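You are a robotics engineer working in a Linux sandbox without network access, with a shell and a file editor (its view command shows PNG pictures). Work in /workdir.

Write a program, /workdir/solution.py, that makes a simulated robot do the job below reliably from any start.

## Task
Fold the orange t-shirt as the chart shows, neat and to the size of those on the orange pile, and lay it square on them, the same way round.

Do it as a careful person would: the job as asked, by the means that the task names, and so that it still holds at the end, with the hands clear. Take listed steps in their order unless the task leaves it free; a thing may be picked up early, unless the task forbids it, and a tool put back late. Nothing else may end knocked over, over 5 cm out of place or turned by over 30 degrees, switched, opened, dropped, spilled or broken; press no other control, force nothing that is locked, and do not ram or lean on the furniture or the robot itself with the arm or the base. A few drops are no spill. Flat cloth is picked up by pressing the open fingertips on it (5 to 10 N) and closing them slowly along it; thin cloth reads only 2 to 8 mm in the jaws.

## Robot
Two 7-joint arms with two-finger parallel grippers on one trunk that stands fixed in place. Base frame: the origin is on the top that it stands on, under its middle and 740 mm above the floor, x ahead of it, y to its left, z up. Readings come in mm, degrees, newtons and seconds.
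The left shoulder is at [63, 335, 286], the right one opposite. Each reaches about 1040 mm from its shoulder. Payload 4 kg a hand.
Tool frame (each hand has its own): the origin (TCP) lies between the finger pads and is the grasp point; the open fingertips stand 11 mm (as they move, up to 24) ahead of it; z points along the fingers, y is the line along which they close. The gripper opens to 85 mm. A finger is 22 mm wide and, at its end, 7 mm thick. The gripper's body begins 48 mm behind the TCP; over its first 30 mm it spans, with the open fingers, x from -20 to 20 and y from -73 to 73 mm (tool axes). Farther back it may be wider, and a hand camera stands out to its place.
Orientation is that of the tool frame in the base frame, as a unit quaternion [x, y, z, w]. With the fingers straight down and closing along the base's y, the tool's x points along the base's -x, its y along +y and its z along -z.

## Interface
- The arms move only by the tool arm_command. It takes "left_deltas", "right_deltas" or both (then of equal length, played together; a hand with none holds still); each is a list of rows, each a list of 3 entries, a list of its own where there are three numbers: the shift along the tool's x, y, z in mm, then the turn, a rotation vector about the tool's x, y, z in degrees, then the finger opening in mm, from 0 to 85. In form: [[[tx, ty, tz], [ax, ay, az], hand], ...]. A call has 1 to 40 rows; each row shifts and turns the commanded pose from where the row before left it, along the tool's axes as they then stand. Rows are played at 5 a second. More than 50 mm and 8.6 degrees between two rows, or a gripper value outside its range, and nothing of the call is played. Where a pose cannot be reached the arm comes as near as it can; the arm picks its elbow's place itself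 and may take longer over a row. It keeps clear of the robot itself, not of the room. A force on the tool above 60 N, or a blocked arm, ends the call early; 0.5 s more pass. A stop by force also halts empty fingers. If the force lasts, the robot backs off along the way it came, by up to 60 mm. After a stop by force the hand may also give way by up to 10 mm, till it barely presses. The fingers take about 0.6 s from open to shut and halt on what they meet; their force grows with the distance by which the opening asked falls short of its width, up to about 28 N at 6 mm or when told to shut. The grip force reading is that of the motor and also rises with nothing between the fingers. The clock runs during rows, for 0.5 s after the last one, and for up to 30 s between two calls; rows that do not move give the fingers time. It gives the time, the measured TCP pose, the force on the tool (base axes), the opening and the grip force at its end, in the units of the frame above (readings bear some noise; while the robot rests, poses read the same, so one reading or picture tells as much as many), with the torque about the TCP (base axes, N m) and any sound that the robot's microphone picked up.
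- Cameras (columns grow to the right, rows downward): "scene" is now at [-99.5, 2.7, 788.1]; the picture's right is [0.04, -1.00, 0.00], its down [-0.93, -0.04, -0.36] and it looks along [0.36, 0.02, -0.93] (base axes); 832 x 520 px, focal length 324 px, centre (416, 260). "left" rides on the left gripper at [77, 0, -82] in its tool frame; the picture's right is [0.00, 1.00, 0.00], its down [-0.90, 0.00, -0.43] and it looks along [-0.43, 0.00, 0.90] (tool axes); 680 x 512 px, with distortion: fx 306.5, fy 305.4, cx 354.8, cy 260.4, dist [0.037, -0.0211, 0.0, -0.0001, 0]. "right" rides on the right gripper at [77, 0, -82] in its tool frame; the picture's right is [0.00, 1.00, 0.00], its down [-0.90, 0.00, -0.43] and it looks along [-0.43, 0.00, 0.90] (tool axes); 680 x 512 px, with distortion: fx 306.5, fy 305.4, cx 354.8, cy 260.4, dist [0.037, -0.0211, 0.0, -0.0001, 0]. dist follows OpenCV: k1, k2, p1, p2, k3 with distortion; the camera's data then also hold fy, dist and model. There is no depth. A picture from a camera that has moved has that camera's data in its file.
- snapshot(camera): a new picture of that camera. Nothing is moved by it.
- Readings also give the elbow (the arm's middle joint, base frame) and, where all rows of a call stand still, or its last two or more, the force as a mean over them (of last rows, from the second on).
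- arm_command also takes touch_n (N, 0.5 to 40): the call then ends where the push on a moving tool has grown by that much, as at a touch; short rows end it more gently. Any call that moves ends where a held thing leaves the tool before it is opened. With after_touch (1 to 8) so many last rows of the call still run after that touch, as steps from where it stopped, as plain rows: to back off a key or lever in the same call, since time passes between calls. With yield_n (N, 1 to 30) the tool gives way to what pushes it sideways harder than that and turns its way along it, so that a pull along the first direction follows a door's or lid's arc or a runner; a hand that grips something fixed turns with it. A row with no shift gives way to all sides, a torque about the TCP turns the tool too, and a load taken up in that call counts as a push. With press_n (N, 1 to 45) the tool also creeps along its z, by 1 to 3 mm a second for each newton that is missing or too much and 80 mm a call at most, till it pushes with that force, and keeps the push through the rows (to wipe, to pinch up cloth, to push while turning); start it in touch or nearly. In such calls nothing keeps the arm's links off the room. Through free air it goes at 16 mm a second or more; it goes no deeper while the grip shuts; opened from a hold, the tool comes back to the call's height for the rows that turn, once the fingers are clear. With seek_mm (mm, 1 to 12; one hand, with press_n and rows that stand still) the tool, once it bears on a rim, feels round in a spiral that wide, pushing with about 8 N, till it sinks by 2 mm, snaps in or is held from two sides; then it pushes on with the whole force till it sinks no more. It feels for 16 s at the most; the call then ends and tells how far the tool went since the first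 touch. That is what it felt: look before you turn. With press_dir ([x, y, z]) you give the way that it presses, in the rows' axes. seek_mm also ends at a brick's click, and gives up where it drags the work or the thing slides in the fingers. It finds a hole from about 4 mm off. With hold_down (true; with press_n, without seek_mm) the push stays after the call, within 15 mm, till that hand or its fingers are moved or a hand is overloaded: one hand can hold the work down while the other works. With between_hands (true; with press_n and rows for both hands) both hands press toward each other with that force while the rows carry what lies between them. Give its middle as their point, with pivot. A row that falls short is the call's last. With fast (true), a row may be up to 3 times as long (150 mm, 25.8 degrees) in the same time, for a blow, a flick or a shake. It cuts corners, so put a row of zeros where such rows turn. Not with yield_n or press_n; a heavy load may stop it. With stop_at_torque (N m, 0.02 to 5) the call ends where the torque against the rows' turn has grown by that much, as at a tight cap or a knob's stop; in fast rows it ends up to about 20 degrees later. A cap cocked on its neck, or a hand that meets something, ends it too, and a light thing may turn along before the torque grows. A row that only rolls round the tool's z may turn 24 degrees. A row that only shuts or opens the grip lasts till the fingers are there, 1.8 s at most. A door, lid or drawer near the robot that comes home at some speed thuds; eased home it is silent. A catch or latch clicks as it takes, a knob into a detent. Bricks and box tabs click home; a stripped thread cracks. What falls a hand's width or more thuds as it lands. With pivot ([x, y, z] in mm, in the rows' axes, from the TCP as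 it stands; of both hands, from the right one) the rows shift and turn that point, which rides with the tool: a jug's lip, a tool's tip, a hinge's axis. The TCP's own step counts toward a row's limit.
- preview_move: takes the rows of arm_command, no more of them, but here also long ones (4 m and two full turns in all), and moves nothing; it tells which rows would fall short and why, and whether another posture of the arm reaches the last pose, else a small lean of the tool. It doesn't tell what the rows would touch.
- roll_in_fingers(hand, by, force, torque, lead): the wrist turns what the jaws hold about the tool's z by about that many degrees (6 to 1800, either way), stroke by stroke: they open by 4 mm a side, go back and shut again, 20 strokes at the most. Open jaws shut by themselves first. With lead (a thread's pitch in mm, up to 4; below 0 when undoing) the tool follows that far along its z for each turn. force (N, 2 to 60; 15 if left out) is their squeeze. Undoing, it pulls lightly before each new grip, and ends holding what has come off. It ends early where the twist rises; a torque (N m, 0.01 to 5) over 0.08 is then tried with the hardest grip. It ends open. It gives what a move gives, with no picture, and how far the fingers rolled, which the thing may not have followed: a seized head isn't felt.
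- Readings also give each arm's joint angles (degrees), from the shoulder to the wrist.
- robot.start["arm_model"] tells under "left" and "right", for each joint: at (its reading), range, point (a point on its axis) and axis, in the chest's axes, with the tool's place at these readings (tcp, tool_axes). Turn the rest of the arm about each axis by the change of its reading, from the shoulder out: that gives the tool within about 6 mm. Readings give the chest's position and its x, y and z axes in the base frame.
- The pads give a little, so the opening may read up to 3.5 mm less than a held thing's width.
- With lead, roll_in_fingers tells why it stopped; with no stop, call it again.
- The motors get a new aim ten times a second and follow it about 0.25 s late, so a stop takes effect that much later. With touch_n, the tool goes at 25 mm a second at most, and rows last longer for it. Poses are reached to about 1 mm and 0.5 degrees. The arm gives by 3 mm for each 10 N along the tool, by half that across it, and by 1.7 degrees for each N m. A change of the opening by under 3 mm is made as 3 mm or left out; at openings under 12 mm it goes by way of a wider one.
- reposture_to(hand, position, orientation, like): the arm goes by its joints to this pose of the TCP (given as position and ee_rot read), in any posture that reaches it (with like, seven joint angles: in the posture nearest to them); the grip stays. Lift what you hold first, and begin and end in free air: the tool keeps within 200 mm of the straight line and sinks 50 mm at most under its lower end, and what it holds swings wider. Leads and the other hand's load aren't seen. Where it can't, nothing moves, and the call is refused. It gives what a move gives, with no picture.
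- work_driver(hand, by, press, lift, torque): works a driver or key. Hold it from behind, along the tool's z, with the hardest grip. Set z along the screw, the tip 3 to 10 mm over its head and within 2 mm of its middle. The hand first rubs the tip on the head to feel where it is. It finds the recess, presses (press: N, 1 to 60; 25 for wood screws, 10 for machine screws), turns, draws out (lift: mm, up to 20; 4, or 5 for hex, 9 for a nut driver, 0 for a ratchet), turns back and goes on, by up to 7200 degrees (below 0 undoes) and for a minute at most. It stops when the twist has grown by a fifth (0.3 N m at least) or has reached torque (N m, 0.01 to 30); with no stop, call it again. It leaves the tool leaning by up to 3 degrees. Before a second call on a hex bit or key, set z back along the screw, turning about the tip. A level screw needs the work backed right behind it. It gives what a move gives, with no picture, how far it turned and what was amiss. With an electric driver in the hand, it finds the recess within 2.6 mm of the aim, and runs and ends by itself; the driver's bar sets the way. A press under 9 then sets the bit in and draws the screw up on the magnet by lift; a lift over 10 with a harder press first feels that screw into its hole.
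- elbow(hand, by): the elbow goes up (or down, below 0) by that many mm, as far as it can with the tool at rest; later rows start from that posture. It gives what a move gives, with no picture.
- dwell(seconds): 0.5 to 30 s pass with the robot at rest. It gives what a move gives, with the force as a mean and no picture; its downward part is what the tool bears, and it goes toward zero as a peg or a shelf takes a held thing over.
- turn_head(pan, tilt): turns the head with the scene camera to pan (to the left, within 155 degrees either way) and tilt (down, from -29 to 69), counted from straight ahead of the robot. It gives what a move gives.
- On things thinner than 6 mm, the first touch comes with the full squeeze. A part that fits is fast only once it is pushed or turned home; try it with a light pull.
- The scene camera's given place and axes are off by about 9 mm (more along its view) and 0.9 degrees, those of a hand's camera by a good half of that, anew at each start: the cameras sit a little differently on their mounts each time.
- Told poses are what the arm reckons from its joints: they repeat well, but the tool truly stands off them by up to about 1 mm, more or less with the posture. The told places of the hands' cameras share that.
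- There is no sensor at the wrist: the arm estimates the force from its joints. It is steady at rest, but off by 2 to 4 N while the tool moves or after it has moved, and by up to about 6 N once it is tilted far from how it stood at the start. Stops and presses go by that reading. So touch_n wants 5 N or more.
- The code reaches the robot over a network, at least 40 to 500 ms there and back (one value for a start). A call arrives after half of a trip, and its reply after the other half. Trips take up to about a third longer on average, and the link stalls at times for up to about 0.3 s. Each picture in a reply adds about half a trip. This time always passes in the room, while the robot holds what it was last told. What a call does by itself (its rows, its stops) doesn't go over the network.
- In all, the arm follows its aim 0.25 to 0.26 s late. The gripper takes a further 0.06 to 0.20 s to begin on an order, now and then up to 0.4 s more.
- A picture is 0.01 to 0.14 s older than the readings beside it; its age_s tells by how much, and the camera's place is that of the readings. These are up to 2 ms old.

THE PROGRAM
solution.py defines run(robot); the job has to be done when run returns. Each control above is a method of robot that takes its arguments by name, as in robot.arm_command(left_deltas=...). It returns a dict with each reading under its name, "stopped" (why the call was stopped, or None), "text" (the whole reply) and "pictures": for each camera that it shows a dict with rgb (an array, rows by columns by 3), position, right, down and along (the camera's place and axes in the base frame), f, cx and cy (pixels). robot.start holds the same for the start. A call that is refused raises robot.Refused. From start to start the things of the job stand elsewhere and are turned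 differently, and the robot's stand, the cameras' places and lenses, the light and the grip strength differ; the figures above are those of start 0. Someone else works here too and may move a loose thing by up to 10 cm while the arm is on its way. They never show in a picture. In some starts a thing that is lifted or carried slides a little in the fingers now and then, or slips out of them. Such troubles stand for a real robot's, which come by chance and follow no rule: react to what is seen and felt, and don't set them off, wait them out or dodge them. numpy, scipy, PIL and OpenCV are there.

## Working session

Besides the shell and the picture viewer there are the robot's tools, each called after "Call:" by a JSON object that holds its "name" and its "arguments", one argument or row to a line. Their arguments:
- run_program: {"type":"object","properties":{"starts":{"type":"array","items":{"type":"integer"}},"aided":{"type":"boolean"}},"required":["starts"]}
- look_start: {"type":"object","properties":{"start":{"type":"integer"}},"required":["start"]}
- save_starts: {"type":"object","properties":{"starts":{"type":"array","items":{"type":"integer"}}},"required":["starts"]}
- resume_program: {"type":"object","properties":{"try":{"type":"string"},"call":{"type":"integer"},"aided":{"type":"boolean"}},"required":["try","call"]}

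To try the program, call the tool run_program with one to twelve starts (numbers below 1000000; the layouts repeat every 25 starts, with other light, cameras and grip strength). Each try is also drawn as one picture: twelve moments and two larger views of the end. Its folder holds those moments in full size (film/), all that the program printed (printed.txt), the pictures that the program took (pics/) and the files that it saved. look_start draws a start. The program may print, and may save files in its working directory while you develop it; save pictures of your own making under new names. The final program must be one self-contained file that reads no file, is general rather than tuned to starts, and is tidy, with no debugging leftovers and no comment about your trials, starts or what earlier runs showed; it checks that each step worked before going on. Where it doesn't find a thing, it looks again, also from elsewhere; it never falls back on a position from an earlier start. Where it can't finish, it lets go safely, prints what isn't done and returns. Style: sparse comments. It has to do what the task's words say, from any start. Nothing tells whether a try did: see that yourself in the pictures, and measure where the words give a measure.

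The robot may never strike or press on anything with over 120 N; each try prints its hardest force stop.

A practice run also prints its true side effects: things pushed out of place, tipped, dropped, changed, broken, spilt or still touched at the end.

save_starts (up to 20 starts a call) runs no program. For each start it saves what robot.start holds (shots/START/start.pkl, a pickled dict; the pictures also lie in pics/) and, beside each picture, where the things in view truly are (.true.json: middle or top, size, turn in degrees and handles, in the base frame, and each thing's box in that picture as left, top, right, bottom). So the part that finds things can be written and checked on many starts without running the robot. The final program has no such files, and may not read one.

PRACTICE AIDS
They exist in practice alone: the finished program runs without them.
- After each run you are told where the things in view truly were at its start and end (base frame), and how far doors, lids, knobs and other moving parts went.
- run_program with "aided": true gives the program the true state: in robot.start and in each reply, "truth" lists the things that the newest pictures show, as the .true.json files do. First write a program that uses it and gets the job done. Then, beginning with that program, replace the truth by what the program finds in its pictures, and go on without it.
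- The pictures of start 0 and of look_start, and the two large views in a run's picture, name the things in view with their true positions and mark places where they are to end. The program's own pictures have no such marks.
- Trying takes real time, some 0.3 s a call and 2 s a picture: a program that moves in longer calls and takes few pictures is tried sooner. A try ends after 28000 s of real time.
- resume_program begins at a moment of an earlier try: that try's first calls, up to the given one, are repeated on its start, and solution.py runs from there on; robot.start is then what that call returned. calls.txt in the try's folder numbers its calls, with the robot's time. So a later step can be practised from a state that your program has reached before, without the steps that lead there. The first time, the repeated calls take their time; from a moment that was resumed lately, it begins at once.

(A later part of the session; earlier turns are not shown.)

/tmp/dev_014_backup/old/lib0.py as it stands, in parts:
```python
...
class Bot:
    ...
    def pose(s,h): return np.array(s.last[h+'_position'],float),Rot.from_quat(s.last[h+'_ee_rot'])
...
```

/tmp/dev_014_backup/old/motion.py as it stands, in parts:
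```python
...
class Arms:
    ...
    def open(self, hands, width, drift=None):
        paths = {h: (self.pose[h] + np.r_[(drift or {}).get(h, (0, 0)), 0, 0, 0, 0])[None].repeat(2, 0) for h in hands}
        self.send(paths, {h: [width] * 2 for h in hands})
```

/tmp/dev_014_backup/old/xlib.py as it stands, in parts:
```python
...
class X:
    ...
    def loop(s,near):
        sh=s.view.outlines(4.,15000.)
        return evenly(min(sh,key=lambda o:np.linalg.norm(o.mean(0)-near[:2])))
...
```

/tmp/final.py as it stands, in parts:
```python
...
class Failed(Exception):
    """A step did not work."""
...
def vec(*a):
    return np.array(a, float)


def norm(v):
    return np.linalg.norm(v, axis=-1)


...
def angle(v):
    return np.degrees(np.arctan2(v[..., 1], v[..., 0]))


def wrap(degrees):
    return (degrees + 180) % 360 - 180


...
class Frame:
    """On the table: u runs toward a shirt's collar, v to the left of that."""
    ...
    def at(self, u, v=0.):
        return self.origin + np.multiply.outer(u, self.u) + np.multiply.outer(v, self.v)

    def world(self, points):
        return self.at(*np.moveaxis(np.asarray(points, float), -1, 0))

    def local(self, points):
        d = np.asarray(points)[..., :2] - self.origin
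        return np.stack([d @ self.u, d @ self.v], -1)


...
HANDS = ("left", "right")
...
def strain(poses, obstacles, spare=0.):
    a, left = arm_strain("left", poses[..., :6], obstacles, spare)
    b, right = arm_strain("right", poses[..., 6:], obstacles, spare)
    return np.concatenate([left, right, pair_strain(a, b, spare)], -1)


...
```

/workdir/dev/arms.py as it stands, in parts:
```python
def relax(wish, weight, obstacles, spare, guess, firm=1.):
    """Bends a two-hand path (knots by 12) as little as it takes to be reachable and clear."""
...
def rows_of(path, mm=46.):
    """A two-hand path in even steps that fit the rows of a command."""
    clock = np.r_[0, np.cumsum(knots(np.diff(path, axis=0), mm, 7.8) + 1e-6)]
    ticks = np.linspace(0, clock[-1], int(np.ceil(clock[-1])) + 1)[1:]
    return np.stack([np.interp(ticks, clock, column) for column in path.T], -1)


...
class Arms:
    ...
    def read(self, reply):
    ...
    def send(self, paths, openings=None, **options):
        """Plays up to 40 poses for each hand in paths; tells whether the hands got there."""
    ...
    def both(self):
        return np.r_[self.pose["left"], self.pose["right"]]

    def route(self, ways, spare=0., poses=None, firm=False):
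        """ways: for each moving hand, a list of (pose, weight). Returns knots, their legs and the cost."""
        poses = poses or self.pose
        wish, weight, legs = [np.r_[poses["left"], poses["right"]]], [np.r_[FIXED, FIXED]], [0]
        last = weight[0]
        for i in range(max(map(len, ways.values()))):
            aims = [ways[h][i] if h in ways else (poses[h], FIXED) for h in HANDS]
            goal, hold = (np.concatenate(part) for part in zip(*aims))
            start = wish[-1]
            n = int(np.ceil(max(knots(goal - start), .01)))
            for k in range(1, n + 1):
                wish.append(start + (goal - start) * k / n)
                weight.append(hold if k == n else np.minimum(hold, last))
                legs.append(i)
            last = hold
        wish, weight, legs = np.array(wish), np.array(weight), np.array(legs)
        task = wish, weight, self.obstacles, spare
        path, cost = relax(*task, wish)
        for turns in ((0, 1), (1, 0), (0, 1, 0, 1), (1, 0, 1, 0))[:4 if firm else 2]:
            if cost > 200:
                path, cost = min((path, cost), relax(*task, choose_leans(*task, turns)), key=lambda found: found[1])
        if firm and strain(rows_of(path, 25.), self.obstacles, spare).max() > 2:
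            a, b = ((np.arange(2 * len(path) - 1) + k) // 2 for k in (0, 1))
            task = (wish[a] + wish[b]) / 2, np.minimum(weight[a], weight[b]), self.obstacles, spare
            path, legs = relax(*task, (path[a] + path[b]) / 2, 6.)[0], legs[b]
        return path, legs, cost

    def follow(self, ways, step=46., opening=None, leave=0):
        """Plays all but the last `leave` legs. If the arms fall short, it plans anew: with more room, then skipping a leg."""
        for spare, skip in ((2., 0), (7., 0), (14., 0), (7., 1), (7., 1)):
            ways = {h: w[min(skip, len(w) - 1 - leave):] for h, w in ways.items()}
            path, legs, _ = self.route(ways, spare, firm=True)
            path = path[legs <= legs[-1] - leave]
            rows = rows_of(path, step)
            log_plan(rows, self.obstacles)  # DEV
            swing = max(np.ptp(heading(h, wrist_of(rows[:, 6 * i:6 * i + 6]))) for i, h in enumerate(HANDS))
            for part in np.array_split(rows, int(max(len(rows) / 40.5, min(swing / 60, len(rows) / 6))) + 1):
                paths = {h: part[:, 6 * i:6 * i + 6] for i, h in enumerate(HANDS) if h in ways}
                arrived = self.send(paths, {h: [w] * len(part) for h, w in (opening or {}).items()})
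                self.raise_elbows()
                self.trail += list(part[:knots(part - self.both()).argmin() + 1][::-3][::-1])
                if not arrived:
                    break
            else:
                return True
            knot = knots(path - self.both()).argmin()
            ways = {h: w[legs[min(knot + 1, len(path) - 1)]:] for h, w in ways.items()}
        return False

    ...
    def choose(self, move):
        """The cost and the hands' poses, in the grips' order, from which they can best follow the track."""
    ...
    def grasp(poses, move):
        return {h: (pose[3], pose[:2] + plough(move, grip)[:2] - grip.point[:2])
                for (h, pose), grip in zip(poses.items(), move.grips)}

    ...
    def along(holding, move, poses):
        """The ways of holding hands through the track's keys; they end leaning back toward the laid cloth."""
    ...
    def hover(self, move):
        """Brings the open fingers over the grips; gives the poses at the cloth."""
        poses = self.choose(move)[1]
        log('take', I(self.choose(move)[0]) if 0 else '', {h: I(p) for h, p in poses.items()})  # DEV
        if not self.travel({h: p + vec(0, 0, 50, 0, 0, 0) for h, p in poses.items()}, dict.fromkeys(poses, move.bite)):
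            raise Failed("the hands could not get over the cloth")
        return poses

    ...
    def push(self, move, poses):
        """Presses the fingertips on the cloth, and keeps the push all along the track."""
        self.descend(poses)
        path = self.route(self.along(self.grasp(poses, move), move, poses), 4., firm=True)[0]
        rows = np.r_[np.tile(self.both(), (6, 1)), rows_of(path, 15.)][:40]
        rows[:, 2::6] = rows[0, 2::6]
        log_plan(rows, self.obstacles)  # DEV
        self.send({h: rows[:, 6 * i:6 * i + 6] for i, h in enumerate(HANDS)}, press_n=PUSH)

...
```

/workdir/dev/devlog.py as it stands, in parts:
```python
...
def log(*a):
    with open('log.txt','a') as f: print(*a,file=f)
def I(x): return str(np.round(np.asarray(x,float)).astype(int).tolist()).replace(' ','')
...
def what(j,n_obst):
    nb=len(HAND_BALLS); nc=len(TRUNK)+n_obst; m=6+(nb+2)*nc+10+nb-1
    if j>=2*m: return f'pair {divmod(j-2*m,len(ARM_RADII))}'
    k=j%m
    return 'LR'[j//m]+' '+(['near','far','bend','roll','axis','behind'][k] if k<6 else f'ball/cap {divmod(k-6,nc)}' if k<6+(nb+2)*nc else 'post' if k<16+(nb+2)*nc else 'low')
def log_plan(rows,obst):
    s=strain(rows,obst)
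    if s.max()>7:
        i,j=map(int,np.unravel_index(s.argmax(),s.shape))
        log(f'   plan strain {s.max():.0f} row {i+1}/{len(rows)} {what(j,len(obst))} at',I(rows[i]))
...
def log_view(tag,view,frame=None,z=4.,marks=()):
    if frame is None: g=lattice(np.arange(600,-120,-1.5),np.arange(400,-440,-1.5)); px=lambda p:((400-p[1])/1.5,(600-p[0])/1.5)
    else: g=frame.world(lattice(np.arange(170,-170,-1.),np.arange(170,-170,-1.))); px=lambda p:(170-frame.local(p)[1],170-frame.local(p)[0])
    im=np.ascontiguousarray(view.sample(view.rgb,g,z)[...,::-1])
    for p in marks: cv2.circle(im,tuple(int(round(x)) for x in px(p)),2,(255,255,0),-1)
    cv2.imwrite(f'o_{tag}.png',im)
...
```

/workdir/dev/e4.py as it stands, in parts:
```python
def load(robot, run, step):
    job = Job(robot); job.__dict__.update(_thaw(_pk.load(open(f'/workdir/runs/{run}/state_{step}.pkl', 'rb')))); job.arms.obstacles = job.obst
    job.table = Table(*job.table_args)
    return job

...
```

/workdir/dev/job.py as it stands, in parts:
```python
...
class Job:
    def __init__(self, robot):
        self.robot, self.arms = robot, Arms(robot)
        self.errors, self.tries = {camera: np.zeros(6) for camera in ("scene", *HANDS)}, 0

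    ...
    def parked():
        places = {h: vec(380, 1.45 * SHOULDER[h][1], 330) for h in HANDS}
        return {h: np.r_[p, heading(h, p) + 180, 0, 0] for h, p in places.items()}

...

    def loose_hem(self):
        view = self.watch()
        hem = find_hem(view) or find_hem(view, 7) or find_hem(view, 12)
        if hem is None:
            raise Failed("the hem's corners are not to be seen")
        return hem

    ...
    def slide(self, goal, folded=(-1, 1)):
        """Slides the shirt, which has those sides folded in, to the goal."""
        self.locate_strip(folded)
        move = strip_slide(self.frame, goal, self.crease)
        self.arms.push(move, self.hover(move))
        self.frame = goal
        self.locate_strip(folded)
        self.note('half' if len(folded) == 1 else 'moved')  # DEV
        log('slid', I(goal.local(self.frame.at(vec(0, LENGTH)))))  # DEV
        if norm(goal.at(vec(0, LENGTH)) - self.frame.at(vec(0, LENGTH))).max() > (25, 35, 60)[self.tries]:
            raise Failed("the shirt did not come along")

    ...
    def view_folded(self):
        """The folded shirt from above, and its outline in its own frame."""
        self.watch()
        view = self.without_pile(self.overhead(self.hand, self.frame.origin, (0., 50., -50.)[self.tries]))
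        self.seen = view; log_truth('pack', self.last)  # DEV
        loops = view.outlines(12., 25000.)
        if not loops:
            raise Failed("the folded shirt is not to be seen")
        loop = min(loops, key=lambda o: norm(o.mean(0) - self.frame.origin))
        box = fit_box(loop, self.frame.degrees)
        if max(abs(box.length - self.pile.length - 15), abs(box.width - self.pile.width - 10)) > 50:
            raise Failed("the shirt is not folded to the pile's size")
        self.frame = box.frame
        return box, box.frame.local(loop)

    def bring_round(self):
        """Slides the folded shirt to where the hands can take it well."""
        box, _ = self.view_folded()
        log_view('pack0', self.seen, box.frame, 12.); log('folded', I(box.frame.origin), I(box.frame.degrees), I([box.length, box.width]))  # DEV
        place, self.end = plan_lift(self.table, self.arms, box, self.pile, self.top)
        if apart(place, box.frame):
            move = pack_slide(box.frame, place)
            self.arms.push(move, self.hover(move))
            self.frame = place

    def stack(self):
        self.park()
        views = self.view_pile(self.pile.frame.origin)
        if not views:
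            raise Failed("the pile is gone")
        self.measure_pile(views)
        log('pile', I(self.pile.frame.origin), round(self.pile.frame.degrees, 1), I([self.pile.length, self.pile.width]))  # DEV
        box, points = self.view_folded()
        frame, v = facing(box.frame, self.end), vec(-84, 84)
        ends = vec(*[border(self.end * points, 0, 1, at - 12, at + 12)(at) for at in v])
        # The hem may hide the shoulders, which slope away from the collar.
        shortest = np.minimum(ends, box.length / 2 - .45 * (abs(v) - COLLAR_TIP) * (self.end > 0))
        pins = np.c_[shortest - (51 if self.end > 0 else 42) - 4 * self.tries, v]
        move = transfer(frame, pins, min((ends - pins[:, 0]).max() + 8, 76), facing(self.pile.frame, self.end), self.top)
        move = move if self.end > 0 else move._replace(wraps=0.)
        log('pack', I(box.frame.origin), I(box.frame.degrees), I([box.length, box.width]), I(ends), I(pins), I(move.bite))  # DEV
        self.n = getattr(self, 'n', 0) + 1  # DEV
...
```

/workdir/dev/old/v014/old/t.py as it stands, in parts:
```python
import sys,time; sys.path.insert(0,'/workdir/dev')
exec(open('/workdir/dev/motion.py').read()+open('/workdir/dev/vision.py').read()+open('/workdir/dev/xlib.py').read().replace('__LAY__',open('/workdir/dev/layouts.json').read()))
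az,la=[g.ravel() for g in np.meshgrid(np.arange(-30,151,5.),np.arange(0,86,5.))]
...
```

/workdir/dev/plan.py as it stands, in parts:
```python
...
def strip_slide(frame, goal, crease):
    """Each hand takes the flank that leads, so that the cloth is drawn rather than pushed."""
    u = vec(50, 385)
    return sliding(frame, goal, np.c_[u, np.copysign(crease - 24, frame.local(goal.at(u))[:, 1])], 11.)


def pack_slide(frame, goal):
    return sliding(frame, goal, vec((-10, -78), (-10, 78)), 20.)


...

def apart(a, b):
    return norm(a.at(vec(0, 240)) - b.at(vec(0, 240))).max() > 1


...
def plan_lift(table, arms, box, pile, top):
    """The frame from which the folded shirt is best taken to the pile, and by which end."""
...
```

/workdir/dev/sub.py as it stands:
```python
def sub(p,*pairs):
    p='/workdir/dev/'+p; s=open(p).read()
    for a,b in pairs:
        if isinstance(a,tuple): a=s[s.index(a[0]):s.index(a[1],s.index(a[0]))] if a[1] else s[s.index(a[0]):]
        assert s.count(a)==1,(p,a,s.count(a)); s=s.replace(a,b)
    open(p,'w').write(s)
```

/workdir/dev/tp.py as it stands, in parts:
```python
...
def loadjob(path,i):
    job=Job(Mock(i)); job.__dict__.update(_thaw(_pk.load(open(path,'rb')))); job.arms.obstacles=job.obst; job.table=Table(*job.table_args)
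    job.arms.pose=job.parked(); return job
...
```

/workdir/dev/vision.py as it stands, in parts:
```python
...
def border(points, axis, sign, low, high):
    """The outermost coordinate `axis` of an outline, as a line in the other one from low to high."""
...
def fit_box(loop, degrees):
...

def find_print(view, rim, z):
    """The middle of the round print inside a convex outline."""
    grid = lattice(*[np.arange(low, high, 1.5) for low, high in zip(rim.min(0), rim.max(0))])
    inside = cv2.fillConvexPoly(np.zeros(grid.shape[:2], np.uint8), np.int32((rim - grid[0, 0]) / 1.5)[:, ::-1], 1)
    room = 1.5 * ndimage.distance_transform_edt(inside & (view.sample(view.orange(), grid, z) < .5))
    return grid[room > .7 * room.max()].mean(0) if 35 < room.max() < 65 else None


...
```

View /workdir/pics/t.png

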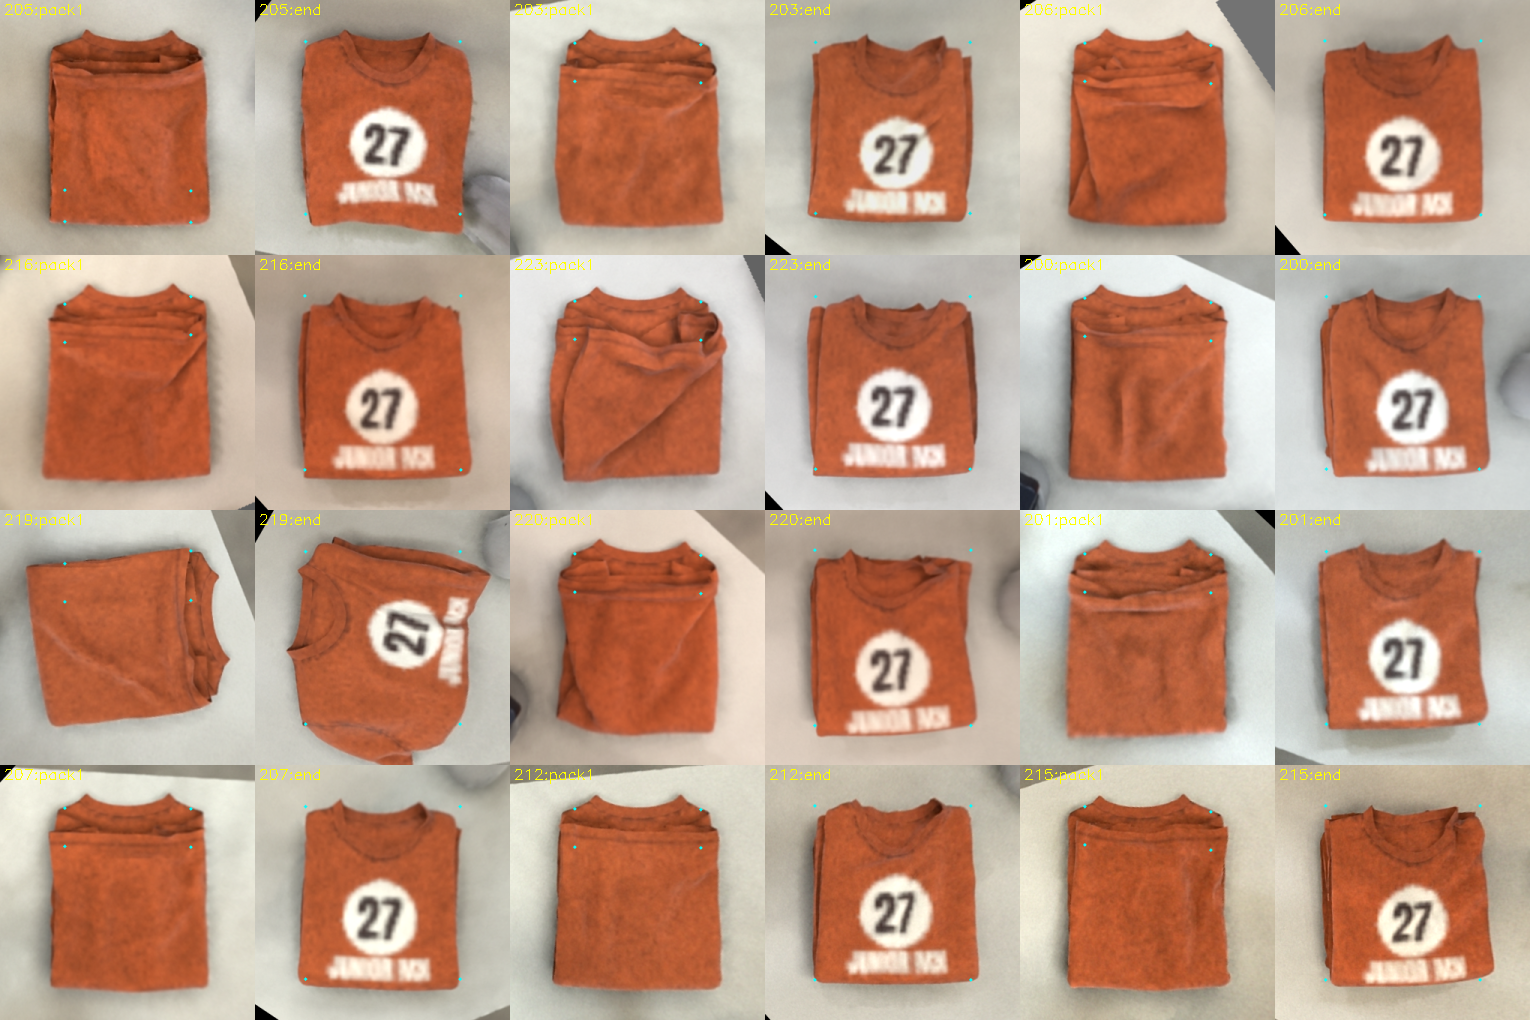

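```bash
cd /workdir && awk '/STEP bring_round/,/^pack/' runs/030_start219/log.txt | cut -c1-260; echo; awk '/STEP fold_side\(-?1/,/STEP fold_hem/' runs/030_start223/log.txt | grep -A14 -B8 RETRY | cut -c1-220
```

```text
STEP bring_round() at 340.7
t=344.4 r=1533  | l [346,135,270,194,-7,2] e1/0 F[1,0,-1] w35.6 | r [269,-337,270,262,-5,-5] e2/0 F[-1,-1,1] w35.1
t=348.7 r=1538  | l [380,477,332,205,0,0] e2/0 F[0,1,0] w35.6 | r [380,-478,330,155,0,0] e1/0 F[0,-1,2] w35.1
t=355.6 r=1545  | l [380,477,331,205,0,0] e0/0 F[0,1,-1] w35.6 | r [310,-247,379,199,0,0] e1/0 F[-1,-1,0] w85.3
t=357.4 r=1547  | l [380,479,330,205,0,0] e1/0 F[-1,0,0] w35.1 | r [250,-54,321,236,0,0] e2/0 F[-1,-2,2] w85.3
folded [218,-83] -86 [251,214]
plan 71 prior 44 rough 103 ['393', '126'] 96 s [196,-107,34] 1  BEST
take  {'left': '[140,-79,20,94,0,0]', 'right': '[295,-68,20,94,0,0]'}
t=391.1 r=1676  | l [248,175,259,143,1,-1] e1/0 F[1,0,-1] w20.5 | r [275,-62,209,158,-1,1] e0/0 F[-1,0,1] w20.5
t=393.8 r=1680  | l [141,-79,69,94,0,0] e1/0 F[0,1,1] w20.5 | r [295,-67,70,94,0,0] e1/0 F[1,0,2] w20.5
   elbow left [135,58] 1.7 [66,33,-19,109,16,40,-8]
   moved 0
t=397.6 r=1700  | l [140,-79,21,94,0,0] e1/0 F[0,0,0] w20.5 | r [295,-68,21,94,0,0] e1/0 F[-2,-1,2] w20.5
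   plan strain 75 row 21/27 pair (12, 11) at [201,-179,21,184,19,2,190,-26,21,184,15,0]
t=402.3 r=1762 stopped in row 18 (left hand): the arm was blocked (forearm on the robot's body); the commanded pose is now the measured one | l [181,-172,15,167,23,-3] e52/52 F[2,1,0] w20.5 | r [219,-19,11,167,4,0] e80/48 F[-1,-2,5] w20.5
   !! [107,48,26,99,7,33,-82] [55,35,-15,126,34,23,-112] [181,-172,15,167,23,-3,219,-19,11,167,4,0] ['the left forearm leant on something, up to 30 N', 'stops so far: 1', "stopped in row 18 (left hand): the arm was blocked (forearm on the robot's body); the co
STEP stack() at 402.3
   detour 4
t=406.2 r=1796  | l [149,-73,205,148,30,16] e1/0 F[2,1,-2] w20.5 | r [413,-140,224,165,18,7] e2/0 F[1,1,1] w20.5
t=408.5 r=1798  | l [257,207,279,173,16,11] e1/0 F[1,0,-1] w20.5 | r [420,-318,291,160,11,5] e1/0 F[1,0,2] w20.5
   elbow left [91,49] 1.6 [88,-13,22,122,25,76,-67]
t=412.2 r=1803  | l [379,480,330,205,0,0] e2/0 F[2,1,-1] w20.5 | r [380,-479,330,155,0,0] e0/0 F[0,-2,1] w20.5
   elbow left [209,43] 2.3 [95,-9,114,94,8,82,-7]
t=425.0 r=1817  | l [381,478,330,205,0,0] e1/0 F[1,1,0] w20.5 | r [107,-577,321,21,0,0] e1/0 F[0,0,1] w85.3
t=430.7 r=1825  | l [380,478,330,204,0,0] e1/0 F[2,0,1] w20.5 | r [188,-544,319,201,0,0] e1/1 F[-1,-2,2] w85.3
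   elbow right [65,65] 1.0 [-14,-12,36,108,7,81,69]
pile [149,-560] 170.2 [231,206]
t=434.1 r=1829  | l [380,478,330,205,0,0] e0/0 F[1,0,0] w20.5 | r [380,-479,331,155,0,0] e1/0 F[1,-3,1] w85.3
t=438.9 r=1835  | l [381,478,331,205,0,0] e1/0 F[1,0,0] w20.5 | r [294,-256,379,200,0,0] e1/0 F[1,-2,1] w85.3
t=440.6 r=1837  | l [381,478,330,205,0,0] e1/0 F[1,0,-1] w20.5 | r [218,-68,320,239,0,0] e2/1 F[0,-2,1] w85.3
pack [209,-96] 69 [229,257] [116,99] [[50,-84],[48,84]] 74

take  {'right': '[177,265,8,122,-11,17]', 'left': '[454,-19,6,122,6,-10]'}
t=223.3 r=1266  | l [423,193,249,158,4,-6] e1/0 F[-1,0,0] w36.1 | r [265,-55,249,136,-6,10] e2/0 F[0,1,1] w36.3
t=226.4 r=1289  | l [455,-19,57,122,7,-10] e1/0 F[0,-2,1] w36.1 | r [178,266,59,122,-11,17] e2/0 F[1,0,0] w36.3
   elbow left [72,51] 1.3 [29,39,-15,102,12,30,8]
   elbow right [84,59] 1.2 [60,47,-17,87,-6,35,-125]
   moved 0
t=230.2 r=1321  | l [454,-19,8,122,6,-10] e1/0 F[-1,-1,2] w36.1 | r [177,264,9,122,-11,17] e0/0 F[1,1,1] w36.3
t=238.6 r=1405  | r [175,267,7,122,-11,17] e4/0 F[-1,1,8] w6.0 | l [454,-21,6,122,6,-10] e2/0 F[0,-1,9] w0.0
RETRY fold_side the fingers missed the cloth
t=239.9 r=1418  | l [454,-19,16,122,6,-10] e4/0 F[1,-1,0] w0.0 | r [176,266,15,122,-11,17] e6/0 F[2,0,0] w3.2
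t=241.7 r=1428  | l [463,-14,20,122,6,-10] e0/0 F[0,-1,1] w26.9 | r [184,271,22,122,-11,17] e1/0 F[2,1,1] w26.5
t=243.2 r=1438  | l [498,8,19,122,6,-10] e1/0 F[-1,-1,1] w26.9 | r [220,294,22,122,-11,17] e0/0 F[1,1,1] w26.5
t=246.0 r=1445  | l [446,212,253,158,4,-6] e1/0 F[0,0,2] w26.9 | r [289,-42,251,136,-6,10] e2/0 F[0,1,1] w26.5
t=249.3 r=1448  | l [381,479,330,205,0,0] e1/0 F[-1,-1,0] w26.9 | r [380,-478,330,155,0,0] e1/0 F[0,0,0] w26.5
side 1 [59,207] -58 [[20,137],[386,221]]
take  {'right': '[174,268,8,122,-13,20]', 'left': '[447,-10,5,122,2,-3]'}
t=255.4 r=1457  | l [421,200,251,157,1,-2] e2/0 F[0,-1,-1] w36.1 | r [261,-51,249,136,-7,12] e1/0 F[0,1,1] w36.3
t=258.0 r=1459  | l [447,-11,55,122,2,-3] e1/0 F[1,-1,0] w36.1 | r [175,268,60,122,-12,20] e2/0 F[1,1,1] w36.3
   elbow left [64,40] 1.2 [33,41,-11,95,9,42,10]
   elbow right [86,66] 1.3 [58,46,-19,90,-11,31,-118]
   moved 0
t=261.7 r=1467  | l [447,-10,6,122,2,-3] e0/0 F[-1,1,2] w36.1 | r [174,267,9,122,-13,20] e1/0 F[0,2,1] w36.3
t=270.1 r=1589  | r [173,272,7,122,-13,21] e5/1 F[0,1,9] w3.9 | l [448,-11,4,122,3,-4] e2/1 F[-1,0,7] w4.8
```

```bash
cd /workdir && ls runs/030_start219/ runs/030_start219/film | head -70; grep -n "press_n" runs/030_start219/calls.txt | cut -c1-200
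```

```text
runs/030_start219/:
calls.txt
film
film.png
log.txt
o_drag.png
o_end.png
o_flat.png
o_half.png
o_moved.png
o_pack0.png
o_pack1.png
o_pile0.png
o_pile1.png
o_raw1l.png
o_raw1r.png
o_start.png
o_strip.png
o_up1l.png
o_up1r.png
o_votes.png
pics
printed.txt
solution.py
state_bring_round().pkl
state_fold_hem().pkl
state_fold_side(-1,).pkl
state_fold_side(1,).pkl
state_inspect().pkl
state_slide([-1],).pkl
state_spread().pkl
state_stack().pkl
state_survey().pkl

runs/030_start219/film:
00_0s.png
01_24s.png
02_97s.png
03_123s.png
04_158s.png
05_182s.png
06_225s.png
07_257s.png
08_314s.png
09_391s.png
10_481s.png
11_512s.png
```

```bash
cd /workdir && cat dev/tp.py dev/devlog.py | cut -c1-220; grep -h "plan strain" runs/030_start*/log.txt runs/029_start*/log.txt runs/027_start*/log.txt | awk '$3>14' | cut -c1-170; grep -l "leant\|blocked" runs/0[23]*_start*/log.txt
```

```text
import sys,os,time,json
sys.path.insert(0,'/workdir/dev'); from mock import Mock
os.makedirs('/tmp/tp',exist_ok=True); os.chdir('/tmp/tp')
exec(open('/workdir/solution.py').read())
def loadjob(path,i):
    job=Job(Mock(i)); job.__dict__.update(_thaw(_pk.load(open(path,'rb')))); job.arms.obstacles=job.obst; job.table=Table(*job.table_args)
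    job.arms.pose=job.parked(); return job
def draw(job,shapes,name='/workdir/pics/t.png',x=(900,-400),y=(700,-800)):
    T=job.table; g=lattice(np.arange(x[0],x[1],-2.),np.arange(y[0],y[1],-2.)); im=np.zeros(g.shape[:2]+(3,),np.uint8)
    im[T.read(T.inside,g)>0]=220; im[T.read(T.free,g)<0]//=2; im[T.read(T.trunk,g)<0]=40
    px=lambda p:np.int32(np.c_[(y[0]-p[:,1])/2,(x[0]-p[:,0])/2])
    P=job.pile.frame
    cv2.polylines(im,[px(P.world([(115,0),(115,105),(-115,105),(-115,-105),(115,-105),(115,0),(0,0)]))],False,(0,160,0),2)
    for k,s in enumerate(shapes): cv2.polylines(im,[px(s)],True,[(255,0,0),(0,0,255),(0,140,255),(255,0,255),(0,0,0),(200,200,0)][k%6],2)
    cv2.imwrite(name,im)


import time as _time
_T0=_time.time()
def log(*a):
    with open('log.txt','a') as f: print(*a,file=f)
def I(x): return str(np.round(np.asarray(x,float)).astype(int).tolist()).replace(' ','')
def log_move(arms,paths):
    l=arms.reply; o=f"t={l['time']:.1f} r={_time.time()-_T0:.0f} {l['stopped'] or ''}"; bad=False
    for h in paths:
        e=arms.pose[h]-paths[h][-1]; bad|=norm(e[:3])>9 or norm(e[3:])>5
        o+=f" | {h[0]} {I(arms.pose[h])} e{norm(e[:3]):.0f}/{norm(e[3:]):.0f} F{I(l[h+'_ft_force'])} w{l[h+'_gripper_width']}"
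    log(o)
    odd=[x for x in l['text'].split('\n') if x and not x.startswith(('left_','right_','chest','head','time','left j','right j'))]
    if l['stopped'] or bad or any('reach' in x or 'sound' in x for x in odd): log('   !!',I(l['left_joint angles']),I(l['right_joint angles']),I(arms.both()),odd)
def what(j,n_obst):
    nb=len(HAND_BALLS); nc=len(TRUNK)+n_obst; m=6+(nb+2)*nc+10+nb-1
    if j>=2*m: return f'pair {divmod(j-2*m,len(ARM_RADII))}'
    k=j%m
    return 'LR'[j//m]+' '+(['near','far','bend','roll','axis','behind'][k] if k<6 else f'ball/cap {divmod(k-6,nc)}' if k<6+(nb+2)*nc else 'post' if k<16+(nb+2)*nc else 'low')
def log_plan(rows,obst):
    s=strain(rows,obst)
    if s.max()>7:
        i,j=map(int,np.unravel_index(s.argmax(),s.shape))
        log(f'   plan strain {s.max():.0f} row {i+1}/{len(rows)} {what(j,len(obst))} at',I(rows[i]))
def truth(reply,name='orange t-shirt'):
    for x in reply.get('truth') or []:
        if x['name']==name: return x
def log_truth(tag,reply):
    x=truth(reply)
    if x: log('##',tag,"t=0",np.int32(x['own_corners']).tolist(),np.int32(x['neck']).tolist(),'top',x['top_z'],'c',np.int32(x['corners']).tolist())
def log_view(tag,view,frame=None,z=4.,marks=()):
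    if frame is None: g=lattice(np.arange(600,-120,-1.5),np.arange(400,-440,-1.5)); px=lambda p:((400-p[1])/1.5,(600-p[0])/1.5)
    else: g=frame.world(lattice(np.arange(170,-170,-1.),np.arange(170,-170,-1.))); px=lambda p:(170-frame.local(p)[1],170-frame.local(p)[0])
    im=np.ascontiguousarray(view.sample(view.rgb,g,z)[...,::-1])
    for p in marks: cv2.circle(im,tuple(int(round(x)) for x in px(p)),2,(255,255,0),-1)
    cv2.imwrite(f'o_{tag}.png',im)
def log_survey(job,scene,piles,hems,exact,clutter):
    p=job.pile; log('survey hand',job.hand,np.round(job.errors[job.hand],1).tolist(),np.round([job.errors[h] for h in HANDS if h!=job.hand][0],1).tolist(),'scene',np.round(job.errors['scene'],1).tolist(),'top %.1f'%job.t
    x=truth(job.robot.start)
    if x: log('   hem err',I(exact-np.array(x['own_corners'])[:2,:2]))
    x=truth(job.robot.start,'folded orange t-shirt')
    if x: T=Frame(x['centre'],x['yaw']+90); log('   pile err',I(T.local(p.frame.origin)),round(wrap(p.frame.degrees-T.degrees),1))
    log_view('start',scene,marks=list(exact)+list(clutter)+list(job.pile_corners(0.)))
    for i,(v,_) in enumerate(piles): log_view(f'pile{i}',View(v.picture,job.errors[job.hand]),p.frame,job.top-8,job.pile_corners(0.))
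def peek(job,tag):
    if not truth(job.robot.start): return
    job.look('left')
    if not truth(job.last): job.look('right')
    log_truth(tag,job.last)
def log_hang(job):
    for c in ('scene',job.hand): cv2.imwrite(f'o_hang_{c[0] if c=="scene" else "h"}.png',job.look(c).rgb[...,::-1])
def log_side(job):
    h=job.hand; p=job.pile.frame.origin; yaw=heading(h,p)+180+100; yaw+=wrap(job.pile.frame.degrees-yaw+45)%90-45
    job.arms.travel({**job.parked(),h:np.r_[p-150*way(yaw),130,yaw,0,0]},{h:85.},ROUGHLY) if norm(p-150*way(yaw)-SHOULDER[h][:2])>200 else None
    cv2.imwrite('o_side.png',job.look(h).rgb[...,::-1])
def log_stereo(job):
    if not truth(job.robot.start): return
    h=job.hand; P=job.pile.frame; yaw=heading(h,P.origin)+180+90; views=[]
    for k in (-40,0,40):
        job.arms.travel({**job.parked(),h:np.r_[P.origin-25*way(yaw)+k*way(yaw+90),190,yaw,0,0]},{h:85.},ROUGHLY) if k==-40 else job.arms.follow({h:[(np.r_[P.origin-25*way(yaw)+k*way(yaw+90),190,yaw,0,0],ROUGHLY)]})
        views.append(job.look(h).picture)
    _pk.dump((views,job.errors[h],P.origin,P.degrees),open('stereo.pkl','wb'))
def log_votes(v):
    if v.shape[1]<100: return
    im=np.stack([127+127*v[0],127+127*v[-1],255*((v.max(0)>0)&(v.min(0)>=0))],-1); cv2.imwrite('o_votes.png',np.uint8(im[::-1,::-1]))
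def log_neck(frame,points):
    try: return 'neck '+I(frame.local(find_neck(frame.world(points),Frame(frame.at(LENGTH),frame.degrees)).origin))
    except Failed: return ''
import pickle as _pk
def checkpoint(job,name):
    """Saves the job's state before a step; on a resumed try, skips the steps before VAR['resume']."""
    if VAR.get('resume'):
        run,want=VAR['resume']
        if not hasattr(job,'resumed'):
            job.resumed=False; job.__dict__.update(_thaw(_pk.load(open(f'/workdir/runs/{run}/state_{want}.pkl','rb')))); job.arms.obstacles=job.obst
            job.table=Table(*job.table_args)
        if name==want: job.resumed=True
        if not job.resumed: return True
        if name==VAR.get('until'): raise SystemExit
    job.obst=job.arms.obstacles
    _pk.dump(_freeze({k:v for k,v in job.__dict__.items() if k not in ('robot','arms','last','seen','table','resumed','scene')}),open(f'state_{name}.pkl','wb'))
    log('STEP',name,'at',max(job.arms.reply['time'],getattr(job,'last',{}).get('time',0)))
def _freeze(x):
    if isinstance(x,Frame): return {'@':'Frame','a':[x.origin,x.degrees]}
    if hasattr(x,'_fields'): return {'@':type(x).__name__,'a':[_freeze(y) for y in x]}
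    if isinstance(x,dict): return {k:_freeze(v) for k,v in x.items()}
    return type(x)(_freeze(y) for y in x) if isinstance(x,(list,tuple)) else x
def _thaw(x):
    if isinstance(x,dict): return globals()[x['@']](*map(_thaw,x['a'])) if '@' in x else {k:_thaw(v) for k,v in x.items()}
    return type(x)(_thaw(y) for y in x) if isinstance(x,(list,tuple)) else x
VAR=__VAR__
PER=__PER__
   plan strain 22 row 32/32 L roll at [59,241,61,203,35,19,169,-15,54,385,0,0]
   plan strain 25 row 2/2 L roll at [59,241,12,203,35,19,169,-15,5,385,0,0]
   plan strain 75 row 21/27 pair (12, 11) at [201,-179,21,184,19,2,190,-26,21,184,15,0]
   plan strain 22 row 32/32 L roll at [59,241,61,203,35,19,169,-13,54,384,0,0]
   plan strain 25 row 2/2 L roll at [59,241,12,203,35,19,169,-13,5,384,0,0]
   plan strain 24 row 32/32 L roll at [61,241,62,203,39,20,171,-13,54,385,0,0]
   plan strain 27 row 2/2 L roll at [61,241,13,203,39,20,171,-13,5,385,0,0]
   plan strain 15 row 1/9 L roll at [63,243,20,197,40,23,171,-12,13,384,0,0]
   plan strain 22 row 32/32 L roll at [61,240,61,203,35,18,169,-14,54,384,0,0]
   plan strain 25 row 2/2 L roll at [61,240,12,202,35,19,169,-14,5,384,0,0]
runs/024_start9/log.txt
runs/025_start0/log.txt
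runs/025_start23/log.txt
runs/030_start219/log.txt
```

```bash
cd /workdir && cat > /tmp/t1.py <<'E'
exec(open('/workdir/dev/tp.py').read())
job=loadjob('/workdir/runs/030_start219/state_bring_round().pkl',19)
A=job.arms
for fr in (Frame([218,-83],-86),Frame([218.4,-83.4],-85.6),Frame([217.6,-82.6],-86.4),Frame([218.4,-82.6],-86.3)):
  for goal in (Frame(fr.origin+vec(-22,-24),fr.degrees+120),):
    A.pose=job.parked()
    mv=pack_slide(fr,goal)
    c,poses=A.choose(mv); print('choose',round(c),{h:I(p) for h,p in poses.items()})
    A.pose=dict(poses)
    ways=A.along(A.grasp(poses,mv),mv,poses)
    for spare,firm in ((0,False),(0,True),(2,True),(4,False),(4,True),(7,True)):
        path,legs,cost=A.route(ways,spare,firm=firm)
        r=rows_of(path,15.); s=strain(r,A.obstacles)
        print('  ',spare,firm,round(cost),len(r),round(s.max()),what(int(s.max(0).argmax()),len(A.obstacles)),I(r[-1]))
E
python3 /tmp/t1.py
```

```text
choose 135 {'right': '[139,-74,21,94,0,4]', 'left': '[295,-68,20,94,0,0]'}
   0 False 124 16 5 pair (9, 9) [144,-48,20,214,0,-1,228,-180,20,214,-2,-3]
   0 True 124 16 1 pair (9, 9) [144,-48,20,214,0,0,228,-180,20,214,-2,-3]
   2 True 45 16 0 L near [144,-48,20,214,0,0,228,-180,20,214,-2,-3]
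   4 False 26 16 1 pair (9, 9) [144,-48,20,214,-1,-1,228,-180,20,214,-2,-4]
   4 True 26 16 0 L near [144,-48,20,214,0,-1,228,-180,20,214,-3,-3]
   7 True 27 16 0 L near [144,-48,20,214,0,-1,228,-180,20,214,-3,-3]
choose 127 {'left': '[140,-79,20,94,0,0]', 'right': '[295,-67,20,94,0,0]'}
   0 False 114 16 1 pair (9, 16) [232,-177,20,212,27,-5,144,-49,20,214,-12,-11]
   0 True 114 16 1 pair (9, 16) [232,-177,20,212,27,-5,144,-49,20,214,-12,-11]
   2 True 116 16 0 L near [232,-177,20,214,29,-5,144,-49,20,214,-11,-12]
   4 False 62987 17 85 pair (10, 10) [232,-177,20,214,-5,-6,144,-49,20,214,9,4]
   4 True 62987 20 86 pair (10, 10) [232,-177,20,214,-2,-4,144,-49,20,214,7,6]
   7 True 60813 21 75 pair (10, 10) [232,-177,20,214,-2,1,144,-49,20,215,9,6]
choose 136 {'left': '[139,-78,20,94,0,0]', 'right': '[295,-68,20,94,0,0]'}
   0 False 123 17 1 pair (11, 11) [230,-177,20,217,29,-4,144,-47,20,214,-10,-10]
   0 True 123 17 1 pair (11, 11) [230,-177,20,217,29,-4,144,-47,20,214,-10,-10]
   2 True 110 16 0 L near [230,-177,20,212,28,-5,144,-47,20,214,-11,-11]
   4 False 66735 17 82 pair (10, 10) [230,-177,20,213,2,-6,144,-47,20,214,10,4]
   4 True 64606 18 91 pair (10, 10) [230,-177,20,214,-1,-3,144,-47,20,213,9,6]
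   7 True 63736 19 89 pair (10, 10) [230,-177,20,214,-4,-3,144,-47,20,214,8,6]
choose 134 {'right': '[140,-73,21,94,0,4]', 'left': '[296,-68,20,94,0,0]'}
   0 False 123 16 5 pair (9, 9) [145,-47,20,214,0,-1,228,-179,20,214,-2,-3]
   0 True 123 16 1 pair (9, 9) [145,-47,20,214,0,0,228,-179,20,214,-2,-3]
   2 True 44 16 0 L near [145,-47,20,214,0,0,228,-179,20,214,-2,-3]
   4 False 26 16 1 pair (9, 9) [145,-47,20,214,-1,-1,228,-179,20,214,-2,-3]
   4 True 26 16 0 L near [145,-47,20,214,0,0,228,-179,20,214,-3,-3]
   7 True 26 16 0 L near [145,-47,20,214,0,-1,228,-179,20,214,-3,-3]
```

```bash
cd /workdir && cat dev/fin.py; python3 dev/fin.py 029 0,1,10,13,17,19,22,23,3 end; grep -h "plan strain" runs/02[456]_start*/log.txt | awk '$3>27' | cut -c1-170; python3 - <<'E'
import pickle,glob
d=pickle.load(open(sorted(glob.glob('/workdir/shots/*/start.pkl'))[0],'rb'))
import json
f=sorted(glob.glob('/workdir/shots/0/pics/*scene*.true.json'))
print(f); print(open(f[0]).read()[:2500])
E
```

```text
import sys,re,numpy as np,json,os
# fin.py run starts tags : truth in the pile's frame
L=json.load(open('/workdir/dev/layouts.json'))
for s in sys.argv[2].split(','):
    f=f'/workdir/runs/{sys.argv[1]}_start{s}/log.txt'
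    if not os.path.exists(f): continue
    for l in open(f):
        m=re.match(r'## (\w+) t=\S+ (\[\[.*?\]\]) (\[.*?\]) top (\S+) c (.*)',l)
        if not m or m[1] not in sys.argv[3].split(','): continue
        own,neck,top,c=np.array(eval(m[2])),np.array(eval(m[3])),m[4],np.array(eval(m[5]))
        l=L[str(int(s)%25)]; mid=np.array(l['pile']); a=np.radians(l['pyaw']+90); u=np.array([np.cos(a),np.sin(a)])
        v=np.array([-u[1],u[0]]); g=lambda P:' '.join('(%d,%d,%d)'%((p[:2]-mid)@u,(p[:2]-mid)@v,p[2]) for p in P)
        print(s,m[1],'top',top,'hem',g(own[:2]),'cuff',g(own[2:]),'neck',g([neck]),'box',g(c))
0 end top 80.0 hem (80,66,50) (86,-42,51) cuff (7,-5,52) (1,-19,47) neck (100,-11,51) box (-118,-113,64) (87,-111,43) (78,108,42) (-134,101,44)
1 end top 74.0 hem (94,44,55) (114,-44,51) cuff (29,-1,50) (17,-33,49) neck (119,-4,53) box (-100,-115,56) (112,-105,53) (105,98,53) (-119,101,58)
10 end top 76.0 hem (87,34,51) (79,-64,53) cuff (16,49,52) (23,16,50) neck (102,-24,43) box (77,-110,47) (103,89,48) (-105,119,49) (-131,-91,47)
13 end top 83.0 hem (82,46,55) (89,-35,52) cuff (14,-13,51) (9,-38,50) neck (112,-1,43) box (-107,-119,50) (94,-102,55) (103,97,56) (-125,101,56)
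17 end top 90.0 hem (81,24,50) (92,-35,54) cuff (39,20,52) (25,-46,51) neck (99,-19,52) box (-113,-101,56) (105,-93,63) (112,88,51) (-119,103,48)
19 end top 74.0 hem (90,34,51) (91,-46,56) cuff (3,49,51) (8,19,51) neck (103,-10,46) box (83,-107,54) (106,88,58) (-118,119,54) (-129,-96,53)
22 end top 88.0 hem (80,37,51) (98,-53,51) cuff (0,-6,47) (19,23,47) neck (117,-5,42) box (-113,-97,77) (85,-109,50) (120,95,54) (-114,97,52)
23 end top 73.0 hem (100,41,52) (107,-76,53) cuff (17,-39,46) (10,-54,53) neck (102,3,52) box (-115,-106,43) (108,-113,36) (103,109,51) (-117,108,54)
3 end top 74.0 hem (92,55,44) (78,-95,43) cuff (49,-43,45) (18,4,50) neck (117,-25,43) box (108,-97,51) (126,71,50) (-110,120,52) (-124,-90,46)
['/workdir/shots/0/pics/000_scene.true.json']
{"time_s": 0.0, "things": [{"name": "orange t-shirt", "centre": [66.0, -145.0, 23.0], "corners": [[191.0, 34.0, 2.0], [-62.0, -109.0, 28.0], [-5.0, -231.0, 12.0], [290.0, -176.0, 3.0]], "top_z": 104.0, "own_corners": [[191.0, 34.0, 2.0], [239.0, -290.0, 2.0], [-18.0, -210.0, 1.0], [-43.0, -130.0, 1.0]], "lies_open": 0.38, "neck": [12.0, -184.0, 34.0], "box": [413, 238, 539, 379]}, {"name": "folded orange t-shirt", "centre": [114.0, -535.0, 31.0], "size": [215.0, 244.0, 21.0], "yaw": 108.0, "tilt": 0, "foot_top_z": [21.0, 41.0], "box": [597, 259, 714, 367]}, {"name": "folded orange t-shirt", "centre": [116.0, -544.0, 10.0], "size": [215.0, 244.0, 21.0], "yaw": 105.0, "tilt": 0, "foot_top_z": [-2.0, 22.0], "box": [595, 263, 634, 363]}]}
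```

```bash
cd /workdir && python3 - <<'E'
exec(open('/workdir/dev/sub.py').read())
sub('arms.py',
('''        if firm and strain(rows_of(path, 25.)''','''        if spare and cost > 200:
            path, cost = min((path, cost), relax(*task, self.route(ways, 0., poses)[0]), key=lambda found: found[1])
        if firm and strain(rows_of(path, 25.)'''),
('''    def follow(self, ways,''','''    def clear(self, rows):
        """How many of the rows can be played before the arms would meet something."""
        worst = strain(np.vstack([self.both(), rows]), self.obstacles).max(-1)
        meets = worst > max(worst[0] + 5, 38)
        return max(meets.argmax() - 4, 0) if meets.any() else len(rows)

    def follow(self, ways,'''),
('''            swing = max(np.ptp(''','''            if self.clear(rows) < len(rows):
                continue
            swing = max(np.ptp('''),
('''        """Presses the fingertips on the cloth, and keeps the push all along the track."""''',
 '''        """Presses the fingertips on the cloth, and keeps the push along the track, as far as that is clear."""'''),
('''        log_plan(rows, self.obstacles)  # DEV
        self.send({h: rows[:, 6 * i''','''        log_plan(rows, self.obstacles)  # DEV
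        rows = rows[:max(self.clear(rows), 6)]
        self.send({h: rows[:, 6 * i'''))
sub('plan.py',
('''def apart(a, b):
    return norm(a.at(vec(0, 240)) - b.at(vec(0, 240))).max() > 1''',
'''def apart(a, b, by=1.):
    return norm(a.at(vec(0, 240)) - b.at(vec(0, 240))).max() > by'''))
sub('vision.py',
('''def find_print(''','''def find_folded(loop, degrees):
    """The box of a shirt that lies face down: longer than wide, with the neck's notch ahead, and near that direction."""
    def likeness(box):
        notch = box.length / 2 - border(box.frame.local(loop), 0, 1, -14, 14)(0)
        return min(notch, 12) + (box.length - box.width) / 5 - abs(wrap(box.frame.degrees - degrees)) / 15

    square = cv2.minAreaRect(loop.astype(np.float32))[2]
    return max((fit_box(loop, degrees + wrap(square + turn - degrees)) for turn in (0, 90, 180, 270)), key=likeness)


def find_print('''))
sub('job.py',
('''        self.errors, self.tries = {camera: np.zeros(6) for camera in ("scene", *HANDS)}, 0''',
 '''        self.errors, self.tries, self.place = {camera: np.zeros(6) for camera in ("scene", *HANDS)}, 0, None'''),
('''    def loose_hem(self):''','''    def shove(self, move):
        """Slides the shirt; its frame goes along with the hands, however far they get."""
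        poses = self.hover(move)
        self.arms.push(move, poses)
        ends = (np.array([pose[h][:2] for h in poses]) for pose in (poses, self.arms.pose))
        before, after = (Frame((a + b) / 2, angle(b - a)) for a, b in ends)
        self.frame = Frame(after.world(before.local(self.frame.origin)), self.frame.degrees + wrap(after.degrees - before.degrees))

    def loose_hem(self):'''),
('''        move = strip_slide(self.frame, goal, self.crease)
        self.arms.push(move, self.hover(move))
        self.frame = goal
''','''        self.shove(strip_slide(self.frame, goal, self.crease))
'''),
('''        box = fit_box(loop, self.frame.degrees)
''','''        box = find_folded(loop, self.frame.degrees)
'''),
(('''    def bring_round(self):''','''    def stack(self):'''),
'''    def bring_round(self):
        """Slides the folded shirt till it is seen where the hands can take it well; gives that view of it."""
        for slides in range(4):
            box, points = self.view_folded()
            log_view('pack0', self.seen, box.frame, 12.) if not self.place else 0; log('folded', I(box.frame.origin), I(box.frame.degrees), I([box.length, box.width]))  # DEV
            if not self.place or apart(self.place, box.frame, 45.):
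                self.place, self.end = plan_lift(self.table, self.arms, box, self.pile, self.top)
                if apart(self.place, box.frame):
                    self.shove(pack_slide(box.frame, self.place))
                    continue
            return box, points
        raise Failed("the shirt did not come along")

'''),
('''        box, points = self.view_folded()
        frame, v = facing''','''        box, points = self.bring_round()
        frame, v = facing'''))
E
cat dev/sub.py; grep -n -A22 "def bring_round" dev/job.py
```

```text
def sub(p,*pairs):
    p='/workdir/dev/'+p; s=open(p).read()
    for a,b in pairs:
        if isinstance(a,tuple): a=s[s.index(a[0]):s.index(a[1],s.index(a[0]))] if a[1] else s[s.index(a[0]):]
        assert s.count(a)==1,(p,a,s.count(a)); s=s.replace(a,b)
    open(p,'w').write(s)
292:    def bring_round(self):
293-        """Slides the folded shirt till it is seen where the hands can take it well; gives that view of it."""
294-        for slides in range(4):
295-            box, points = self.view_folded()
296-            log_view('pack0', self.seen, box.frame, 12.) if not self.place else 0; log('folded', I(box.frame.origin), I(box.frame.degrees), I([box.length, box.width]))  # DEV
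297-            if not self.place or apart(self.place, box.frame, 45.):
298-                self.place, self.end = plan_lift(self.table, self.arms, box, self.pile, self.top)
299-                if apart(self.place, box.frame):
300-                    self.shove(pack_slide(box.frame, self.place))
301-                    continue
302-            return box, points
303-        raise Failed("the shirt did not come along")
304-
305-    def stack(self):
306-        self.park()
307-        views = self.view_pile(self.pile.frame.origin)
308-        if not views:
309-            raise Failed("the pile is gone")
310-        self.measure_pile(views)
311-        log('pile', I(self.pile.frame.origin), round(self.pile.frame.degrees, 1), I([self.pile.length, self.pile.width]))  # DEV
312-        box, points = self.bring_round()
313-        frame, v = facing(box.frame, self.end), vec(-84, 84)
314-        ends = vec(*[border(self.end * points, 0, 1, at - 12, at + 12)(at) for at in v])
```

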